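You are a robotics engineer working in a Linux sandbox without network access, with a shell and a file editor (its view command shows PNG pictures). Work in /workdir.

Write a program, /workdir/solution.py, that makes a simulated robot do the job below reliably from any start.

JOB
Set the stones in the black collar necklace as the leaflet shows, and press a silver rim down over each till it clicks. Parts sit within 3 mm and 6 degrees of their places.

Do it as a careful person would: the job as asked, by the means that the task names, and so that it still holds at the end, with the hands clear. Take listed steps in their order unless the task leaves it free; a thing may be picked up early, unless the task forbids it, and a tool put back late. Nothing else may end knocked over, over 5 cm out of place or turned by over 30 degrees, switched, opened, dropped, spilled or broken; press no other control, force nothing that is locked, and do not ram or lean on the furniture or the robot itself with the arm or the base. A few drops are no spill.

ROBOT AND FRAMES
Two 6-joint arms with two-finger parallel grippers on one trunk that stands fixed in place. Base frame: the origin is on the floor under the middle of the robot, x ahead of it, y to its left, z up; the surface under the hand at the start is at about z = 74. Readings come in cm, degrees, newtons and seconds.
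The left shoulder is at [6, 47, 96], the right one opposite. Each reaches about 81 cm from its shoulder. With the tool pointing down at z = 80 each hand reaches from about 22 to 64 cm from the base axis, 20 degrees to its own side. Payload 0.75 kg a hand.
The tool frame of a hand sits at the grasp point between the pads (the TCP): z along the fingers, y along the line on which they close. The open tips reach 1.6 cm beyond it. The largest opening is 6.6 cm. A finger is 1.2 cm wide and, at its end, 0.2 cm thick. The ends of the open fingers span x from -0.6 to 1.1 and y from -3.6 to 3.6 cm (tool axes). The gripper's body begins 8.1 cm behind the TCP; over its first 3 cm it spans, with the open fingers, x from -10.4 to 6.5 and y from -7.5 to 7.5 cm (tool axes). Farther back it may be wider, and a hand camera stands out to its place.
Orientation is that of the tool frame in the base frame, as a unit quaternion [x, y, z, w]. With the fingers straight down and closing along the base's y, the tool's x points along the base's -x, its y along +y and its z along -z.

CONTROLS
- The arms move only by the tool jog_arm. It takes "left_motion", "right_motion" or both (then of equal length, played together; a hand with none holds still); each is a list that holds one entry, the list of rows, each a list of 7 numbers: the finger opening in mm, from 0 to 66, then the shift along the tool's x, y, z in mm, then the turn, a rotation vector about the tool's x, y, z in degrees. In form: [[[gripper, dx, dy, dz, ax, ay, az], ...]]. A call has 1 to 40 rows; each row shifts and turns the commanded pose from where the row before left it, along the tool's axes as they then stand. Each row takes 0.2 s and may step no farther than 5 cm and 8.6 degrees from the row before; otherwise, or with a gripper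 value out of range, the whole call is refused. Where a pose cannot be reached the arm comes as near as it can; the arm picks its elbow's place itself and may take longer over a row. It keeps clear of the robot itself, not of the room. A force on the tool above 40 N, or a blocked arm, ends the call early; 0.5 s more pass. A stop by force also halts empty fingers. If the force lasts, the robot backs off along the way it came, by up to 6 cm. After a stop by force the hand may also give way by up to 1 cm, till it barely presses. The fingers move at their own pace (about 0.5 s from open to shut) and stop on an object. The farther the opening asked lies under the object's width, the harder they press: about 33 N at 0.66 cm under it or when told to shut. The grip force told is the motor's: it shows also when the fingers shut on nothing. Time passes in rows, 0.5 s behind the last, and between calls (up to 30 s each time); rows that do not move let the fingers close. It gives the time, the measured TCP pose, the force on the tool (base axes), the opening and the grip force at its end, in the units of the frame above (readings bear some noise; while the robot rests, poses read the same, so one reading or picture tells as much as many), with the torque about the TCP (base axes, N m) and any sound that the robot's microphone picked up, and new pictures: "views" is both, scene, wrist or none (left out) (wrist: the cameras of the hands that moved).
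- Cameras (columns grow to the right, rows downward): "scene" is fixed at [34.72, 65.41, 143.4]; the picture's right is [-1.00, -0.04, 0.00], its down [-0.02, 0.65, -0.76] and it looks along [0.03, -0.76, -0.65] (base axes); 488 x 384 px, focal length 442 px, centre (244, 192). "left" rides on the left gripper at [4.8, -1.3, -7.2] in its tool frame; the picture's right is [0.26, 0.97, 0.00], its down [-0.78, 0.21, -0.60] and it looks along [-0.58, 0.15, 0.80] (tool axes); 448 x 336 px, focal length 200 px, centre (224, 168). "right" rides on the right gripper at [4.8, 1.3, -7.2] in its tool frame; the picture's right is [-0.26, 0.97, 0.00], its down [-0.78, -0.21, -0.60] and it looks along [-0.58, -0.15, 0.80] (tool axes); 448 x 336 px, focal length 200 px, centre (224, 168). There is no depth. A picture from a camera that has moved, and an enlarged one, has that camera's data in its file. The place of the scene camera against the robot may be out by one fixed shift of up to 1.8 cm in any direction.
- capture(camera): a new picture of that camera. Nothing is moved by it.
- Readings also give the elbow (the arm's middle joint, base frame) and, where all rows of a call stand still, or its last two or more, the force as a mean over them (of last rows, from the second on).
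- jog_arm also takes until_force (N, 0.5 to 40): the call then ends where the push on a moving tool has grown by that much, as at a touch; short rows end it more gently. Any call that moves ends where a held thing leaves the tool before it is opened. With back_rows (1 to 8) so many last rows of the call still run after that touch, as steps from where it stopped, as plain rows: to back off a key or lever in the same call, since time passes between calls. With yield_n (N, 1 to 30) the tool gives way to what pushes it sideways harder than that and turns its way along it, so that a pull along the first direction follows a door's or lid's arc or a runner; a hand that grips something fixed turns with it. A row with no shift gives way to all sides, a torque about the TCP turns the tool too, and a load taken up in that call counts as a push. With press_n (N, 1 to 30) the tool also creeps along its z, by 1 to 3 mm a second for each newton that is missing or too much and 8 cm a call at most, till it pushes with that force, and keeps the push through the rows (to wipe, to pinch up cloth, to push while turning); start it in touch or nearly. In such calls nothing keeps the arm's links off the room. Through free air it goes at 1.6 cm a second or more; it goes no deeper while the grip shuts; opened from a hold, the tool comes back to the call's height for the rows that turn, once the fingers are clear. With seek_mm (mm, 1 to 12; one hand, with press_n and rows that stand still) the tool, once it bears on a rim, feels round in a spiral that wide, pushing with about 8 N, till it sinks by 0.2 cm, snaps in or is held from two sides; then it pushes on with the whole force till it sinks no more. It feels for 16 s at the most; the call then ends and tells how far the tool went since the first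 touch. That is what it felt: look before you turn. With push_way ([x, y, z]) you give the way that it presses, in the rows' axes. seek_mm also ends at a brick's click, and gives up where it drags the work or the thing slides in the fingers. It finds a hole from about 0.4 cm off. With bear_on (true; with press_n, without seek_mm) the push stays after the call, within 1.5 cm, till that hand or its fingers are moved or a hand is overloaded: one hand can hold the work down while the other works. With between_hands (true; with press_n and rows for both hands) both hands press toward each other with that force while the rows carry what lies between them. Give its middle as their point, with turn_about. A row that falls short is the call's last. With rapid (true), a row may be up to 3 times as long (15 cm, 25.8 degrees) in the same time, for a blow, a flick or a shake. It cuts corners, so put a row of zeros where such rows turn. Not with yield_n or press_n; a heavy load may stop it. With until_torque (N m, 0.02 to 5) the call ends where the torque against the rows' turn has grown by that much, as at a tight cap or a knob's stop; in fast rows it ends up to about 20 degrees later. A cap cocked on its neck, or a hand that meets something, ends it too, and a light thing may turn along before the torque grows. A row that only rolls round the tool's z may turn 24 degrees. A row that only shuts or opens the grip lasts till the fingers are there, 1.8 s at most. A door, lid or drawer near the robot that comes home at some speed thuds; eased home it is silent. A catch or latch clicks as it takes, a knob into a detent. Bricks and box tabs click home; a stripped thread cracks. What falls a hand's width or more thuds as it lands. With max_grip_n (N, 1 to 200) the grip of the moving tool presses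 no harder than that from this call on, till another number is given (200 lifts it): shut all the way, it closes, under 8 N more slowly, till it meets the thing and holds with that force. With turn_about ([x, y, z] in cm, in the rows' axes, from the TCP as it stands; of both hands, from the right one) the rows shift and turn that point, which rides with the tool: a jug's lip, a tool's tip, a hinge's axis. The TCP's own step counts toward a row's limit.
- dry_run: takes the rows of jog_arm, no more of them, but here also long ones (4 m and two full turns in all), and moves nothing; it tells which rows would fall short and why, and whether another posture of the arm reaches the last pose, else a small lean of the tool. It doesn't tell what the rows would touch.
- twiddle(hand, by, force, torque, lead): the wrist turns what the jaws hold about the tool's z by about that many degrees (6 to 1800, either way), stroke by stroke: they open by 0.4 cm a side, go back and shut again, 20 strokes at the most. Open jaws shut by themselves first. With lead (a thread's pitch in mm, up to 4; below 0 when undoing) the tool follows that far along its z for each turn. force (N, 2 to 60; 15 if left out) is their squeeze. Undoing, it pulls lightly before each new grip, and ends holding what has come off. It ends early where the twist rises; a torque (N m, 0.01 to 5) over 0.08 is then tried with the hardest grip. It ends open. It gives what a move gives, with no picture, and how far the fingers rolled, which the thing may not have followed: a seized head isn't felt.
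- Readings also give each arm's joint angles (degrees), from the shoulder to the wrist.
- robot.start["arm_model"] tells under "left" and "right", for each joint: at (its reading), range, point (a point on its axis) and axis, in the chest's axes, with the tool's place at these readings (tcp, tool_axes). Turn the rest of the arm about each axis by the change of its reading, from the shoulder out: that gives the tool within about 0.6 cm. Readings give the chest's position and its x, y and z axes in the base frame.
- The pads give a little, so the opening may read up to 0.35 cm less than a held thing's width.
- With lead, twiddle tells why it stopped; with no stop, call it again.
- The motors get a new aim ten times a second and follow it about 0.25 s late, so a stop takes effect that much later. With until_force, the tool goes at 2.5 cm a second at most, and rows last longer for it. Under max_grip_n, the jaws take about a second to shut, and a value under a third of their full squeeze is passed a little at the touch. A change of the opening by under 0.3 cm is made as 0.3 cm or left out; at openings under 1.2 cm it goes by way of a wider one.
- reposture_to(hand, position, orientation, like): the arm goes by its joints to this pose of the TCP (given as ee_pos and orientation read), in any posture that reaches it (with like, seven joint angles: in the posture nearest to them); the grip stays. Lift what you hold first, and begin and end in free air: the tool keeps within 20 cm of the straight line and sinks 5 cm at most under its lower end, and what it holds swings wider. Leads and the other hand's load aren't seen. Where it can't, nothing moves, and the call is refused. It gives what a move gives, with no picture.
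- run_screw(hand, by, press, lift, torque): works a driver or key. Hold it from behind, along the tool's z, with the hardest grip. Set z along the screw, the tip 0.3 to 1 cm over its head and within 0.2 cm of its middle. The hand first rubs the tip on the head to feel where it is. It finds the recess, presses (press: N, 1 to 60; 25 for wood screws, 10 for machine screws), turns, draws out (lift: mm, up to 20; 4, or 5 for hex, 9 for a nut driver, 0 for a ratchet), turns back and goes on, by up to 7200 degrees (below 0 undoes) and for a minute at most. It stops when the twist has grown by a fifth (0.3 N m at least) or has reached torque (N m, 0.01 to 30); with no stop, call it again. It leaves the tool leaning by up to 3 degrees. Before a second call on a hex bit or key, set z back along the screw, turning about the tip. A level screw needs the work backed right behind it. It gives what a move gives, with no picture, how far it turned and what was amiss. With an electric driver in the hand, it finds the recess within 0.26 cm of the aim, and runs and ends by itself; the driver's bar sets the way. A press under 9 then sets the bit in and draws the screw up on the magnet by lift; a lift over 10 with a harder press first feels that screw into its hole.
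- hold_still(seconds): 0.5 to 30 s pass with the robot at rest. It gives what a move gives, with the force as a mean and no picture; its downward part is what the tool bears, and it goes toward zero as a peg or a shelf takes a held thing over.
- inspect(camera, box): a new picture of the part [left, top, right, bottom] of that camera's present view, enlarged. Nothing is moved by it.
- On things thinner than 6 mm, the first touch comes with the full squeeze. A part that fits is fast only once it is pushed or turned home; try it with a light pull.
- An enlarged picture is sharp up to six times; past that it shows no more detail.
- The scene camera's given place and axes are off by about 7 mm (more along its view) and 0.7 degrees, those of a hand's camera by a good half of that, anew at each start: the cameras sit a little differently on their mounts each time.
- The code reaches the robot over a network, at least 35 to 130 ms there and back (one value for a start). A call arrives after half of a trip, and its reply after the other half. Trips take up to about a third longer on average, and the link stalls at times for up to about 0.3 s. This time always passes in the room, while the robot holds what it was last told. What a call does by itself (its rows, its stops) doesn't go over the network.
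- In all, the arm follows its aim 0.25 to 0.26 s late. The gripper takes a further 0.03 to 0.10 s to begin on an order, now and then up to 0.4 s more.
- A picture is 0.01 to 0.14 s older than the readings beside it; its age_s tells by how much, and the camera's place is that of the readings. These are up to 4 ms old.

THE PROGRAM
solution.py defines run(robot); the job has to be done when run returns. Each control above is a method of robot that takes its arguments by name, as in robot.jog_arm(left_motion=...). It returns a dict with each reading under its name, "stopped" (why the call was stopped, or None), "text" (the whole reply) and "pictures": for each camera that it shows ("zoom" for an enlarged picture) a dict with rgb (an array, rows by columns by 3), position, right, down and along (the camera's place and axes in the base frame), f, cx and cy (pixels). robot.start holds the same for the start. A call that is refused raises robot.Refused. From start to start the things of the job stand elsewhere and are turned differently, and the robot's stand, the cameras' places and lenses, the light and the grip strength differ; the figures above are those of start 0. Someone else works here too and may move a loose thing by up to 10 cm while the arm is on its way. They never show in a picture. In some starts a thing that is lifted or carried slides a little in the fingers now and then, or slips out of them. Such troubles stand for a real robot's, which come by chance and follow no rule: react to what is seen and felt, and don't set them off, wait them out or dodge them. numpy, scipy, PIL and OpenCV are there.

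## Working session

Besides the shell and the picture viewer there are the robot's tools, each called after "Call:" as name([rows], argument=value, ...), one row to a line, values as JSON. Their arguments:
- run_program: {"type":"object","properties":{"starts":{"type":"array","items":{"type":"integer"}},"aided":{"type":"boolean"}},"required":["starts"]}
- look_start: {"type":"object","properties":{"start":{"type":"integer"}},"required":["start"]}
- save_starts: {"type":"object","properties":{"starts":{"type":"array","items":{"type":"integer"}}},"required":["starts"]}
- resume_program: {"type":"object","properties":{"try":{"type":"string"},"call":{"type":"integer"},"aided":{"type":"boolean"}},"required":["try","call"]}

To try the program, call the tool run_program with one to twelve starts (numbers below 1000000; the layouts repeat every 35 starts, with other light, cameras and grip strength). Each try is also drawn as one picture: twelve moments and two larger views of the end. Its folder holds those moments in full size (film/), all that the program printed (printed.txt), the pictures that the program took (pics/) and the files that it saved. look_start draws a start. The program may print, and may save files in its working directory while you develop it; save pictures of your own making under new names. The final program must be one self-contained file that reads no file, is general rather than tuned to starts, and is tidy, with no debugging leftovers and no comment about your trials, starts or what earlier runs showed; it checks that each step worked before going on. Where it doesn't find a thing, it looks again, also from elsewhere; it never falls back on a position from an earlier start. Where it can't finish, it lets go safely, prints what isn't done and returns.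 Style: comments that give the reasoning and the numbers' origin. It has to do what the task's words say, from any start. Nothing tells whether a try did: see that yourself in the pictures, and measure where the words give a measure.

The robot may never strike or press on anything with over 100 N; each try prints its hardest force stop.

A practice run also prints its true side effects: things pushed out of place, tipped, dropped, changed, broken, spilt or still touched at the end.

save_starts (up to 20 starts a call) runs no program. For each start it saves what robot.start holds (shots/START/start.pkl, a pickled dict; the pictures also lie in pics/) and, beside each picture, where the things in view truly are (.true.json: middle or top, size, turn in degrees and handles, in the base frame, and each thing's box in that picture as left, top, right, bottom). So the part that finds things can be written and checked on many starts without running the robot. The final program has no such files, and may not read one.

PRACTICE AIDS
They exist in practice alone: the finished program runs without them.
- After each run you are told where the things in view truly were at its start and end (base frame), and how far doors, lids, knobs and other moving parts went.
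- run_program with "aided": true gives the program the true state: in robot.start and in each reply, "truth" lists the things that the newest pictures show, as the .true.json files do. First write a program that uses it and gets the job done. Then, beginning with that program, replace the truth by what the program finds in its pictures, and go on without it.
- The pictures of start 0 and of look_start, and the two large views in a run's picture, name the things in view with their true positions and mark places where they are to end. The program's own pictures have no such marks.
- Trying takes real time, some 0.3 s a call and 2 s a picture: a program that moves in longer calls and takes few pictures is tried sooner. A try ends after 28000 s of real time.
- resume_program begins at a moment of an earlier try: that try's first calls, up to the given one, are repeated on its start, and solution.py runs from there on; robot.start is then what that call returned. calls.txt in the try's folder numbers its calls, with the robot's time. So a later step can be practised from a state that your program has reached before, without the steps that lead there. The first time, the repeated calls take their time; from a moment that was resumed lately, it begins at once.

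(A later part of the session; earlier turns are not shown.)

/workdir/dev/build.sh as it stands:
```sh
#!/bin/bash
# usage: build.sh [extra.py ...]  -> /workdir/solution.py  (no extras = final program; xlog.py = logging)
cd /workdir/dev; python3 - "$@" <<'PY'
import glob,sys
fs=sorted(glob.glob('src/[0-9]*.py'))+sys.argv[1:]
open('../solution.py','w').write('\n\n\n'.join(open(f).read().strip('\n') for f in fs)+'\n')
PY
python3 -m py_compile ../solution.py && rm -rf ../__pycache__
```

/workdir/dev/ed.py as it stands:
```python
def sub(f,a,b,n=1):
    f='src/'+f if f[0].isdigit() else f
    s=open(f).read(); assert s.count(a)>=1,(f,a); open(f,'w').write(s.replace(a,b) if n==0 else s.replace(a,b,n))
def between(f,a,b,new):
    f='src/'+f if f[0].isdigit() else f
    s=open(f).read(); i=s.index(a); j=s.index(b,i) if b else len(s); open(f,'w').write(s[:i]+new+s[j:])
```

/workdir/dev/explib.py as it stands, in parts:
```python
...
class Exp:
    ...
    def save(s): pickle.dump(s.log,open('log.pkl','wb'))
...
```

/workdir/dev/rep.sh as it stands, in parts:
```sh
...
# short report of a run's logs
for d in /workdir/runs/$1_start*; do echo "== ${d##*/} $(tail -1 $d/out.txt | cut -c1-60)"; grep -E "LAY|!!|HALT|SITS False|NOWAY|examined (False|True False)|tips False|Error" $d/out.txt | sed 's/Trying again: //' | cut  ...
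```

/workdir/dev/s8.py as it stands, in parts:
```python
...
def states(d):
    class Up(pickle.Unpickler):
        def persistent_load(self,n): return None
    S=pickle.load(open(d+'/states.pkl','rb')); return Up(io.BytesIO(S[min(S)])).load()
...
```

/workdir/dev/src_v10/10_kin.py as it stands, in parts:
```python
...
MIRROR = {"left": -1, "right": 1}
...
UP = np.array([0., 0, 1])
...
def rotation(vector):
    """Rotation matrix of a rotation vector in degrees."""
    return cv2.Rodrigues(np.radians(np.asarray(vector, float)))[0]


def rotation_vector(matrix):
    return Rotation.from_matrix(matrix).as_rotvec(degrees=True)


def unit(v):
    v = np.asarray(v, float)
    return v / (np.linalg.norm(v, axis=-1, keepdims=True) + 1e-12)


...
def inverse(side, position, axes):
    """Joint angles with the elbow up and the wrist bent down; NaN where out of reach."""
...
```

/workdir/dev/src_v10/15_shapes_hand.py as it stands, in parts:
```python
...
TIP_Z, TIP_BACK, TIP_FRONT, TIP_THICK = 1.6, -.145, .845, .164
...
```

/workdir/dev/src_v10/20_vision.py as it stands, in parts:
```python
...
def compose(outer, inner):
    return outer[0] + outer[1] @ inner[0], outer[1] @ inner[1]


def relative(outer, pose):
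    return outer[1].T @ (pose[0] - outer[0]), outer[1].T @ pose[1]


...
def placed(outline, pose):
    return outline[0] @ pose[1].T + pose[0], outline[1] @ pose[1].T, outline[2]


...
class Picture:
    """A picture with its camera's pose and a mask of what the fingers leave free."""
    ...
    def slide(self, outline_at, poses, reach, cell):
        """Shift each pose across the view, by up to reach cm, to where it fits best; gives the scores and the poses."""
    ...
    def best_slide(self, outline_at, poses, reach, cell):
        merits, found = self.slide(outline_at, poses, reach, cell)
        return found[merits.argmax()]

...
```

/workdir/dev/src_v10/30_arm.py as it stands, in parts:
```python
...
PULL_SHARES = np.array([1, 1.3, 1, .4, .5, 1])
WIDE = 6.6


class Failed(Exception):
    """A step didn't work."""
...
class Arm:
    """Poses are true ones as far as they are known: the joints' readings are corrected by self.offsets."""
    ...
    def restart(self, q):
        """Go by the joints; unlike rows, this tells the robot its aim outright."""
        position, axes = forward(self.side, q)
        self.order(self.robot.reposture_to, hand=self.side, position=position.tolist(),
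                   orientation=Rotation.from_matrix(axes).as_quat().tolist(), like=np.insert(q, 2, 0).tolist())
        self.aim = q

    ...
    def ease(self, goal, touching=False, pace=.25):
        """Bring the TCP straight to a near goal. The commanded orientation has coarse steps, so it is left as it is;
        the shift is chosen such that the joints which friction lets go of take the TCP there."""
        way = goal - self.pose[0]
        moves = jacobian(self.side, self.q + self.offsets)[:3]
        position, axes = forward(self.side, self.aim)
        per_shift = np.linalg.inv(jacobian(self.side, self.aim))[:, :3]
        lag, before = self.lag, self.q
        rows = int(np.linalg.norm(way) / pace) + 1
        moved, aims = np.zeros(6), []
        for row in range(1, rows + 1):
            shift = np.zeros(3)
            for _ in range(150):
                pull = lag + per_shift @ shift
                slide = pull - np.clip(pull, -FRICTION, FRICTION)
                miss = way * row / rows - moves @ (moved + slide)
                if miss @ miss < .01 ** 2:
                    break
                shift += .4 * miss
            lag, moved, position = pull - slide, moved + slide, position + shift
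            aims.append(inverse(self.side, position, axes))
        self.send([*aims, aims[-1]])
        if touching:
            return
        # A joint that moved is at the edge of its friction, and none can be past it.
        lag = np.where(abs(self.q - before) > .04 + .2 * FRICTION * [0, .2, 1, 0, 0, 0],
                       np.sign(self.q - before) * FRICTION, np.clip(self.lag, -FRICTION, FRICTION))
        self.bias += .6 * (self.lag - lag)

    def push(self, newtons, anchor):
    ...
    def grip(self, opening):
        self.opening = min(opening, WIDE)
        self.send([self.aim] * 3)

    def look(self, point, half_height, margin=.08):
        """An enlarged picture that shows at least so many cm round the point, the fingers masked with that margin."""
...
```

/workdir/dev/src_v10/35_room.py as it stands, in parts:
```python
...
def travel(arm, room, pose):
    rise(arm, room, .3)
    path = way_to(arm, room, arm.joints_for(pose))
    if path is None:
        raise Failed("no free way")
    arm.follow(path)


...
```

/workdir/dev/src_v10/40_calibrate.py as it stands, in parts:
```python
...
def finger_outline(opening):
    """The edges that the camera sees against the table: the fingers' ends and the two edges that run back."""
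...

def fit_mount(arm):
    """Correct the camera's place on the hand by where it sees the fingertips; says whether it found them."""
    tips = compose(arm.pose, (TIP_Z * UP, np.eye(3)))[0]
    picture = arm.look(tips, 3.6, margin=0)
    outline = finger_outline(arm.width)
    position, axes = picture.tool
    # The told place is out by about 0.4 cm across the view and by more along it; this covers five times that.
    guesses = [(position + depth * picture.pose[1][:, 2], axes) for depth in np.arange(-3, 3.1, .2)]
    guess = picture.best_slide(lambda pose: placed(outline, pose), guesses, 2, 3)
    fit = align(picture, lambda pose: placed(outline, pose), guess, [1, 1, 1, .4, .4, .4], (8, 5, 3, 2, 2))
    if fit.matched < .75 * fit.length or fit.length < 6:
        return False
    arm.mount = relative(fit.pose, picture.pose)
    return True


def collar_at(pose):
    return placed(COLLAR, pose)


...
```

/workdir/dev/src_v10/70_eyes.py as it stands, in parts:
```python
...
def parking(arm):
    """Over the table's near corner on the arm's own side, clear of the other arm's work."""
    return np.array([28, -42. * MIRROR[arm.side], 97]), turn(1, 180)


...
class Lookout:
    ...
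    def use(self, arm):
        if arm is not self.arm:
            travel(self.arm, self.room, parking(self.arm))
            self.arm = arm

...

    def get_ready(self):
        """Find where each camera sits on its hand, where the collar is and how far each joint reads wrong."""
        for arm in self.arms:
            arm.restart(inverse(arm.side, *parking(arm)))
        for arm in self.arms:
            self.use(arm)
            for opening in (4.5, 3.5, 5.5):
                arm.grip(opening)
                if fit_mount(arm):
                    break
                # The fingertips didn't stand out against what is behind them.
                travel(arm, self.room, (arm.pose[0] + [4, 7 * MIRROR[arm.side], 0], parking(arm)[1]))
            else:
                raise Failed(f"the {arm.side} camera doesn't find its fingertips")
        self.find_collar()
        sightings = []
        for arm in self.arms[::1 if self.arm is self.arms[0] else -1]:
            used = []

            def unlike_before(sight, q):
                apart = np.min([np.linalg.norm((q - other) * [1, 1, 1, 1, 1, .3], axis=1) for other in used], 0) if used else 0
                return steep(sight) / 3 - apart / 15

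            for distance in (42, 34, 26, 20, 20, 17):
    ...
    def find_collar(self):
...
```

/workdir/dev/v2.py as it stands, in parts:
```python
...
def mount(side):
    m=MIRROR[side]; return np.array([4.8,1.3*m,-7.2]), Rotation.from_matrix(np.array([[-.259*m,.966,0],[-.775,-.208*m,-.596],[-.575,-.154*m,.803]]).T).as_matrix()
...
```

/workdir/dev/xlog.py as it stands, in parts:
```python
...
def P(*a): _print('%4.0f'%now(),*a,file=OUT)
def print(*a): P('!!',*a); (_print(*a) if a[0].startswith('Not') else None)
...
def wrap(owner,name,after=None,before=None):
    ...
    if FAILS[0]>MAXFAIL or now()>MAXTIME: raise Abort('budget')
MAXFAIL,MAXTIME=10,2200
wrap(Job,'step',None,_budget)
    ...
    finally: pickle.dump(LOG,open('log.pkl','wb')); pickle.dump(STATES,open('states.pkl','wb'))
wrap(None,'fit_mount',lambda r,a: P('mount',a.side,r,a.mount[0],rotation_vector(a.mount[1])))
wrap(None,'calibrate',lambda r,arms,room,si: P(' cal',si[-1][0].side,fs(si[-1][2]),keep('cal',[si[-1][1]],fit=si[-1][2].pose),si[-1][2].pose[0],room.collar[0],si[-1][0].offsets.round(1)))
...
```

```bash
cd /workdir/dev; ls ../runs/058_start1006/pics | head -14; cat core.py; cat > mt.py <<'E'
import sys,json,glob
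from core import *
from PIL import Image
def load(run,n):
    j=json.load(open(f'../runs/{run}/pics/{n}_zoom.json')); j['rgb']=np.array(Image.open(f'../runs/{run}/pics/{n}_zoom.png').convert('RGB')); return j
if __name__=='__main__':
    ims=[load(r,n)['rgb'] for r,n in (('058_start1006','004'),('058_start1006','006'))]
    Image.fromarray(np.hstack([cv2.resize(i,None,fx=1.6,fy=1.6,interpolation=cv2.INTER_CUBIC) for i in ims])).save('m.png')
E
python3 mt.py; head -8 ../runs/058_start1006/calls.txt
```

```text
000_left.json
000_left.png
000_right.json
000_right.png
000_scene.json
000_scene.png
004_zoom.json
004_zoom.png
008_zoom.json
008_zoom.png
011_zoom.json
011_zoom.png
013_zoom.json
013_zoom.png
import glob,os
_d=os.path.dirname(__file__)
for _f in sorted(glob.glob(_d+'/src/[0-9]*.py')): exec(compile(open(_f).read(),_f,'exec'))
np.set_printoptions(suppress=True,precision=3,linewidth=220)
1 1.7 s reposture_to
2 3.6 s reposture_to
3 5.0 s jog_arm
4 5.0 s inspect
5 6.6 s jog_arm
6 8.0 s jog_arm
7 8.1 s inspect
8 12.8 s jog_armTraceback (most recent call last):
  File "/workdir/dev/mt.py", line 7, in <module>
    ims=[load(r,n)['rgb'] for r,n in (('058_start1006','004'),('058_start1006','006'))]
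         ~~~~^^^^^
  File "/workdir/dev/mt.py", line 5, in load
    j=json.load(open(f'../runs/{run}/pics/{n}_zoom.json')); j['rgb']=np.array(Image.open(f'../runs/{run}/pics/{n}_zoom.png').convert('RGB')); return j
                ~~~~^^^^^^^^^^^^^^^^^^^^^^^^^^^^^^^^^^^^^
FileNotFoundError: [Errno 2] No such file or directory: '../runs/058_start1006/pics/006_zoom.json'
```

```bash
cd /workdir/dev; sed -i "s/'006'/'008'/" mt.py; python3 mt.py; cat ../runs/058_start1006/pics/00[48]_zoom.json; cat ../runs/058_start1006/pics/000_right.json
```

```text
{"position": [23.32, 40.53, 103.88], "right": [-0.2561, 0.9666, 0.0103], "down": [0.7867, 0.2023, 0.5832], "along": [0.5616, 0.1575, -0.8123], "f": 470.3, "cx": 218.1, "cy": 225.5, "age_s": 0.018}{"position": [23.58, -40.76, 103.53], "right": [0.2537, 0.9672, -0.0098], "down": [0.7872, -0.2005, 0.5833], "along": [0.5622, -0.1557, -0.8123], "f": 444.7, "cx": 226.2, "cy": 226.8, "age_s": 0.028}{"position": [28.79, -10.84, 108.05], "right": [0.2548, 0.9669, -0.0144], "down": [0.7808, -0.1969, 0.593], "along": [0.5705, -0.1623, -0.8051], "f": 200.5, "cx": 224.0, "cy": 168.0, "age_s": 0.046}
```

View /workdir/dev/m.png

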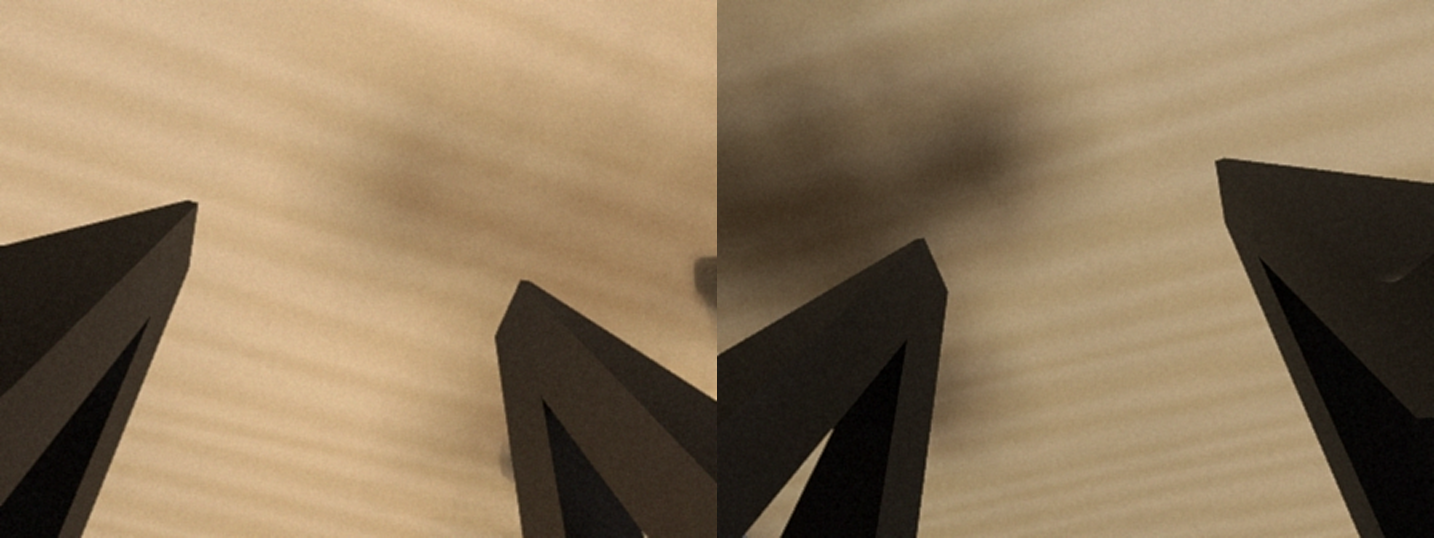

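```bash
cd /workdir/dev; cat > xm.py <<'E'
np.set_printoptions(suppress=True,precision=2,linewidth=220)
_al=align
def align(*a):
    r=_al(*a); print('   fit %.2f/%.1f'%(r.share,r.length),end=' '); return r
def run(robot):
    arms=[Arm(robot,s) for s in MIRROR]
    for a in arms: print('told',a.side,a.mount[0],rotation_vector(a.mount[1]))
    for a in arms: a.restart(inverse(a.side,*parking(a)))
    for a in arms:
        m=a.mount
        for o in (4.5,4.5,3.5,5.5,2.5,6.6,4.5):
            a.mount=m; a.grip(o); w=a.width; ok=fit_mount(a); r=robot.hold_still(seconds=.5)
            print(a.side,o,'read',w,'later',r[a.side+'_width'],ok,a.mount[0],rotation_vector(m[1].T@a.mount[1]))
E
./build.sh xm.py
```

```text
(no output)
```

Call:
run_program(starts=[1006])

```text
start 1006: the program ran to its end; ended at 41 s after 44 calls; force stops 0; side effects: none; picture: runs/059_start1006/film.png
truly, at the start (base frame, cm): large purple stone middle [39.9, 20.3, 74.7], turned -156.0 degrees; medium teal stone middle [49.8, 32.7, 74.6], turned 8.0 degrees; medium teal stone middle [27.8, 17.2, 74.6], turned 155.0 degrees; small red stone middle [40.2, -1.4, 74.6], turned 18.0 degrees; small red stone middle [63.3, 12.5, 75.7], turned 37.0 degrees; tiny blue stone middle [49.0, -18.1, 75.6], turned 164.0 degrees; tiny blue stone middle [57.9, 32.3, 74.5], turned -64.0 degrees; large silver rim middle [33.8, -19.2, 74.4], turned -14.0 degrees; medium silver rim middle [42.3, -17.8, 75.5], turned 33.0 degrees; medium silver rim middle [33.8, 9.2, 74.4], turned -38.0 degrees; small silver rim middle [56.3, -17.9, 75.5], turned -72.0 degrees; small silver rim middle [42.9, 3.3, 75.5], turned 169.0 degrees; tiny silver rim middle [58.0, -24.2, 75.5], turned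 -176.0 degrees; tiny silver rim middle [36.7, -7.4, 74.4], turned 51.0 degrees; medium yellow stone middle [46.0, 18.8, 75.7], turned -90.0 degrees; black collar necklace middle [55.2, 0.0, 75.5], turned -90.0 degrees
truly, at the end (base frame, cm): large purple stone middle [39.9, 20.3, 74.7], turned -156.0 degrees; medium teal stone middle [49.8, 32.7, 74.6], turned 8.0 degrees; medium teal stone middle [27.8, 17.2, 74.6], turned 155.0 degrees; small red stone middle [40.2, -1.4, 74.6], turned 18.0 degrees; small red stone middle [63.3, 12.5, 75.7], turned 37.0 degrees; tiny blue stone middle [49.0, -18.1, 75.6], turned 164.0 degrees; tiny blue stone middle [57.9, 32.3, 74.5], turned -64.0 degrees; large silver rim middle [33.8, -19.2, 74.4], turned -14.0 degrees; medium silver rim middle [42.3, -17.8, 75.5], turned 33.0 degrees; medium silver rim middle [33.8, 9.2, 74.4], turned -38.0 degrees; small silver rim middle [42.9, 3.3, 75.5], turned 169.0 degrees; tiny silver rim middle [36.7, -7.4, 74.4], turned 51.0 degrees; medium yellow stone middle [46.0, 18.8, 75.7], turned -90.0 degrees; small green stone middle [59.0, 24.1, 75.7], turned -90.0 degrees
told left [ 4.81 -1.41 -7.22] [-31.11 -24.01  72.36]
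told right [ 4.52  1.26 -6.83] [-25.62 -33.47 100.72]
   fit 0.99/8.5 left 4.5 read 4.49 later 4.49 True [ 5.38 -1.43 -7.43] [-0.04  0.01  0.24]
   fit 0.99/8.5 left 4.5 read 4.49 later 4.49 True [ 5.38 -1.43 -7.43] [-0.04  0.02  0.24]
   fit 0.98/8.2 left 3.5 read 3.5 later 3.5 True [ 5.39 -1.43 -7.44] [-0.01  0.02  0.25]
   fit 0.96/8.7 left 5.5 read 5.51 later 5.51 True [ 5.4  -1.45 -7.48] [-0.02  0.07  0.24]
   fit 0.98/8.0 left 2.5 read 2.51 later 2.51 True [ 5.4  -1.44 -7.47] [-0.03  0.04  0.24]
   fit 0.94/8.2 left 6.6 read 6.57 later 6.57 True [ 5.38 -1.44 -7.44] [-0.05  0.08  0.24]
   fit 0.98/8.5 left 4.5 read 4.49 later 4.49 True [ 5.4  -1.44 -7.47] [-0.04  0.03  0.24]
   fit 0.82/8.4 right 4.5 read 4.49 later 4.49 True [ 4.81  1.07 -7.58] [-0.13  0.25 -0.37]
   fit 0.83/8.4 right 4.5 read 4.49 later 4.49 True [ 4.81  1.07 -7.58] [-0.13  0.26 -0.38]
   fit 0.98/8.0 right 3.5 read 3.5 later 3.5 True [ 5.01  1.33 -8.29] [ 0.04 -0.08  0.62]
   fit 0.83/8.6 right 5.5 read 5.51 later 5.51 True [ 4.82  1.04 -7.61] [-0.1   0.25 -0.34]
   fit 0.98/7.8 right 2.5 read 2.51 later 2.51 True [ 5.02  1.32 -8.32] [ 0.07 -0.02  0.56]
   fit 0.84/8.2 right 6.6 read 6.57 later 6.57 True [ 4.82  1.01 -7.56] [-0.17  0.18 -0.34]
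   fit 0.83/8.3 right 4.5 read 4.49 later 4.49 True [ 4.83  1.08 -7.63] [-0.12  0.28 -0.37]
```

```bash
cd /workdir/dev; cat > mt2.py <<'E'
import sys,json,glob,os,time
from core import *
from mt import load
rng=np.random.default_rng(0)
outline=finger_outline(4.5)
def at(pose): return placed(outline,pose)
def old(picture):
    g=[(d*picture.pose[1][:,2],np.eye(3)) for d in np.arange(-3,3.1,.2)]
    return align(picture,at,picture.best_slide(at,g,2,3),[1,1,1,.4,.4,.4],(8,5,3,2,2))
def new(picture):
    g=[(d*picture.pose[1][:,2],np.eye(3)) for d in np.arange(-3,3.1,.2)]
    _,g=picture.slide(at,g,2,3)
    return max((align(picture,at,x,[1,1,1,.4,.4,.4],(8,5,3,2,2)) for x in g),key=lambda f:f.share*(f.length>6))
NOM={'left':([4.8,-1.3,-7.2],[[.26,.97,0],[-.78,.21,-.6],[-.58,.15,.8]]),'right':([4.8,1.3,-7.2],[[-.26,.97,0],[-.78,-.21,-.6],[-.58,-.15,.8]])}
for d in sorted(glob.glob('../runs/057_*')):
    run=os.path.basename(d); ns=sorted(os.path.basename(f)[:-10] for f in glob.glob(d+'/pics/0??_zoom.json'))[:2]
    for side,n in zip(('left','right'),ns):
        shot=load(run,n); R=Rotation.from_matrix(np.array(NOM[side][1]).T).as_matrix(); p=np.array(NOM[side][0])
        pic=Picture(shot,(p,R)); t=time.time(); ref=new(pic); t=time.time()-t; m=relative(ref.pose,pic.pose); res=[]
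        for k in range(10):
            pose=(m[0]+unit(rng.normal(size=3))*rng.uniform(0,1.9),rotation(rng.normal(size=3)*.4)@m[1]); pic.pose=pose
            tip=np.array([.85,0,1.6]); 
            def err(f): return np.linalg.norm(relative(relative(f.pose,pose),(tip,np.eye(3)))[0]-relative(m,(tip,np.eye(3)))[0])
            a,b=old(pic),new(pic); res.append((err(a),a.share,err(b),b.share))
        res=np.array(res); print(run[-4:],side,n,m[0].round(2),'share %.2f t %.2f'%(ref.share,t),'old maxerr %.2f minshare %.2f | new maxerr %.2f minshare %.2f'%(res[:,0].max(),res[:,1].min(),res[:,2].max(),res[:,3].min()))
E
python3 mt2.py
python3 - <<'E'
import pickle,glob,io,numpy as np,sys
sys.path.insert(0,'/workdir/dev'); import core,__main__
B=[]
class Up(pickle.Unpickler):
    def persistent_load(s,n): return None
    def find_class(s,m,n):
        try: return super().find_class(m,n)
        except Exception: return getattr(core,n)
for f in glob.glob('/workdir/runs/056_*/states.pkl'):
    for k,b in pickle.load(open(f,'rb')).items():
        B+=[a['bias'] for a in Up(io.BytesIO(b)).load()['arms']]
B=np.array(B); print(len(B)); print(np.percentile(B,[0,1,50,99,100],axis=0))
E
```

```text
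1001 left 005 [ 4.78 -1.19 -7.58] share 0.97 t 0.25 old maxerr 0.02 minshare 0.93 | new maxerr 0.02 minshare 0.93
1001 right 008 [ 5.1   1.5  -6.97] share 0.98 t 0.26 old maxerr 1.18 minshare 0.63 | new maxerr 0.02 minshare 0.94
1002 left 005 [ 4.82 -1.31 -7.79] share 0.98 t 0.25 old maxerr 0.53 minshare 0.73 | new maxerr 0.01 minshare 0.96
1002 right 008 [ 5.16  1.19 -7.75] share 0.99 t 0.24 old maxerr 0.15 minshare 0.70 | new maxerr 0.01 minshare 0.97
1003 left 005 [ 4.91 -1.11 -7.74] share 0.96 t 0.21 old maxerr 0.86 minshare 0.79 | new maxerr 0.03 minshare 0.95
1003 right 008 [ 4.25  1.22 -7.17] share 0.95 t 0.26 old maxerr 1.16 minshare 0.36 | new maxerr 0.03 minshare 0.92
1004 left 005 [ 5.29 -1.13 -7.45] share 0.99 t 0.25 old maxerr 0.01 minshare 0.97 | new maxerr 0.01 minshare 0.98
1004 right 008 [ 4.68  1.87 -6.85] share 0.96 t 0.24 old maxerr 0.65 minshare 0.53 | new maxerr 0.54 minshare 0.77
1005 left 004 [ 4.32 -1.17 -6.9 ] share 0.93 t 0.24 old maxerr 0.45 minshare 0.71 | new maxerr 0.03 minshare 0.91
1005 right 008 [ 4.56  1.47 -7.19] share 0.96 t 0.21 old maxerr 0.70 minshare 0.77 | new maxerr 0.01 minshare 0.95
1006 left 004 [ 5.4  -1.43 -7.45] share 0.98 t 0.25 old maxerr 0.69 minshare 0.76 | new maxerr 0.02 minshare 0.96
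1006 right 008 [ 5.02  1.32 -8.3 ] share 0.98 t 0.22 old maxerr 3.04 minshare 0.68 | new maxerr 0.01 minshare 0.96
1007 left 005 [ 5.24 -1.08 -7.64] share 0.98 t 0.24 old maxerr 0.01 minshare 0.96 | new maxerr 0.01 minshare 0.96
1007 right 008 [ 4.65  1.16 -6.65] share 0.95 t 0.24 old maxerr 0.81 minshare 0.76 | new maxerr 0.02 minshare 0.92
1008 left 005 [ 4.54 -1.24 -6.88] share 0.96 t 0.19 old maxerr 0.80 minshare 0.74 | new maxerr 0.02 minshare 0.91
1008 right 008 [ 4.96  1.25 -7.51] share 0.98 t 0.24 old maxerr 0.79 minshare 0.76 | new maxerr 0.02 minshare 0.91
1009 left 005 [ 5.07 -1.6  -7.07] share 0.96 t 0.25 old maxerr 0.39 minshare 0.70 | new maxerr 0.02 minshare 0.94
1009 right 008 [ 4.09  1.16 -6.92] share 0.96 t 0.27 old maxerr 0.82 minshare 0.76 | new maxerr 0.01 minshare 0.93
1010 left 004 [ 4.43 -0.85 -7.32] share 0.97 t 0.22 old maxerr 0.41 minshare 0.73 | new maxerr 0.01 minshare 0.96
1010 right 008 [ 4.97  1.32 -7.71] share 0.98 t 0.24 old maxerr 0.77 minshare 0.73 | new maxerr 0.02 minshare 0.96
1011 left 005 [ 4.69 -1.09 -6.81] share 0.96 t 0.26 old maxerr 0.14 minshare 0.75 | new maxerr 0.02 minshare 0.94
1011 right 008 [ 5.    1.47 -7.49] share 0.97 t 0.26 old maxerr 0.68 minshare 0.79 | new maxerr 0.01 minshare 0.96
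1012 left 004 [ 4.46 -1.26 -7.52] share 0.94 t 0.24 old maxerr 1.29 minshare 0.45 | new maxerr 0.02 minshare 0.91
1012 right 008 [ 4.1   1.05 -6.85] share 0.96 t 0.26 old maxerr 0.02 minshare 0.92 | new maxerr 0.02 minshare 0.93
746
[[-0.729 -0.866 -1.385 -0.8   -0.962 -0.963]
 [-0.729 -0.622 -1.015 -0.429 -0.678 -0.805]
 [-0.007  0.039 -0.011 -0.009  0.009  0.082]
 [ 0.675  0.647  1.105  0.446  0.987  0.754]
 [ 0.682  0.842  1.384  0.663  1.196  0.901]]
```

```bash
cd /workdir/dev; python3 - <<'E'
from ed import *
between('40_calibrate.py','def fit_mount(arm):','def collar_at(','''def fit_mount(arm):
    """The camera's pose on the hand by where it sees the fingertips, or None."""
    tips = compose(arm.pose, (TIP_Z * UP, np.eye(3)))[0]
    picture = arm.look(tips, 3.6, margin=0)
    outline = finger_outline(arm.width)
    position, axes = picture.tool
    # The told place is out by about 0.4 cm across the view and by more along it; this covers five times that.
    guesses = [(position + depth * picture.pose[1][:, 2], axes) for depth in np.arange(-3, 3.1, .2)]
    _, guesses = picture.slide(lambda pose: placed(outline, pose), guesses, 2, 3)
    fits = [align(picture, lambda pose: placed(outline, pose), guess, [1, 1, 1, .4, .4, .4], (8, 5, 3, 2, 2))
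            for guess in guesses]
    # At a wrong distance the long edges still fit and only the fingers' ends don't, which leaves a share of about 0.8.
    fit = max((fit for fit in fits if fit.length > 6 and fit.share > .86), key=lambda fit: fit.share, default=None)
    return fit and relative(fit.pose, picture.pose)


''')
between('70_eyes.py','    def get_ready(self):','        self.find_collar()\n        sightings','''    def find_mount(self, arm):
        """All heights hang on the camera's place on the hand, so two openings of the fingers have to give the same."""
        self.use(arm)
        mounts = []
        for opening in (3, 4.5, 5.5, 3.5, 5):
            arm.grip(opening)
            mount = fit_mount(arm)
            if mount is None:
                # The fingertips didn't stand out against what is behind them.
                travel(arm, self.room, (arm.pose[0] + [3, 6 * MIRROR[arm.side], 0], parking(arm)[1]))
            elif any(np.linalg.norm(mount[0] - other[0]) < .15 for other in mounts):
                arm.mount = mount
                return
            else:
                mounts.append(mount)
        raise Failed(f"the {arm.side} camera doesn't find its fingertips")

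    def get_ready(self):
        """Find where each camera sits on its hand, where the collar is and how far each joint reads wrong."""
        for arm in self.arms:
            arm.restart(inverse(arm.side, *parking(arm)))
        for arm in self.arms:
            self.find_mount(arm)
''')
sub('30_arm.py','''        self.bias += .6 * (self.lag - lag)
''','''        self.bias = np.clip(self.bias + .6 * (self.lag - lag), -MOST_BIAS, MOST_BIAS)
''')
sub('30_arm.py','''WIDE = 6.6
''','''MOST_BIAS = 1.5  # degrees that a free joint rests off the model; more comes from a touch and mustn't be made up for
WIDE = 6.6
''')
sub('xlog.py',"P('mount',a.side,r,a.mount[0],rotation_vector(a.mount[1]))","r and P('mount',a.side,a.width,r[0])")
sub('xlog.py',"MAXFAIL,MAXTIME=10","MAXFAIL,MAXTIME=14")
E
cat >> xlog.py <<'E'
wrap(Arm,'listen',lambda r,a,reply: reply.get('heard') and JOB[0] and P('   heard',reply.get('heard')))
E
./build.sh xlog.py; sed -i 's/grep -E "LAY|/grep -E "mount failed|/' rep.sh
```

```text
(no output)
```

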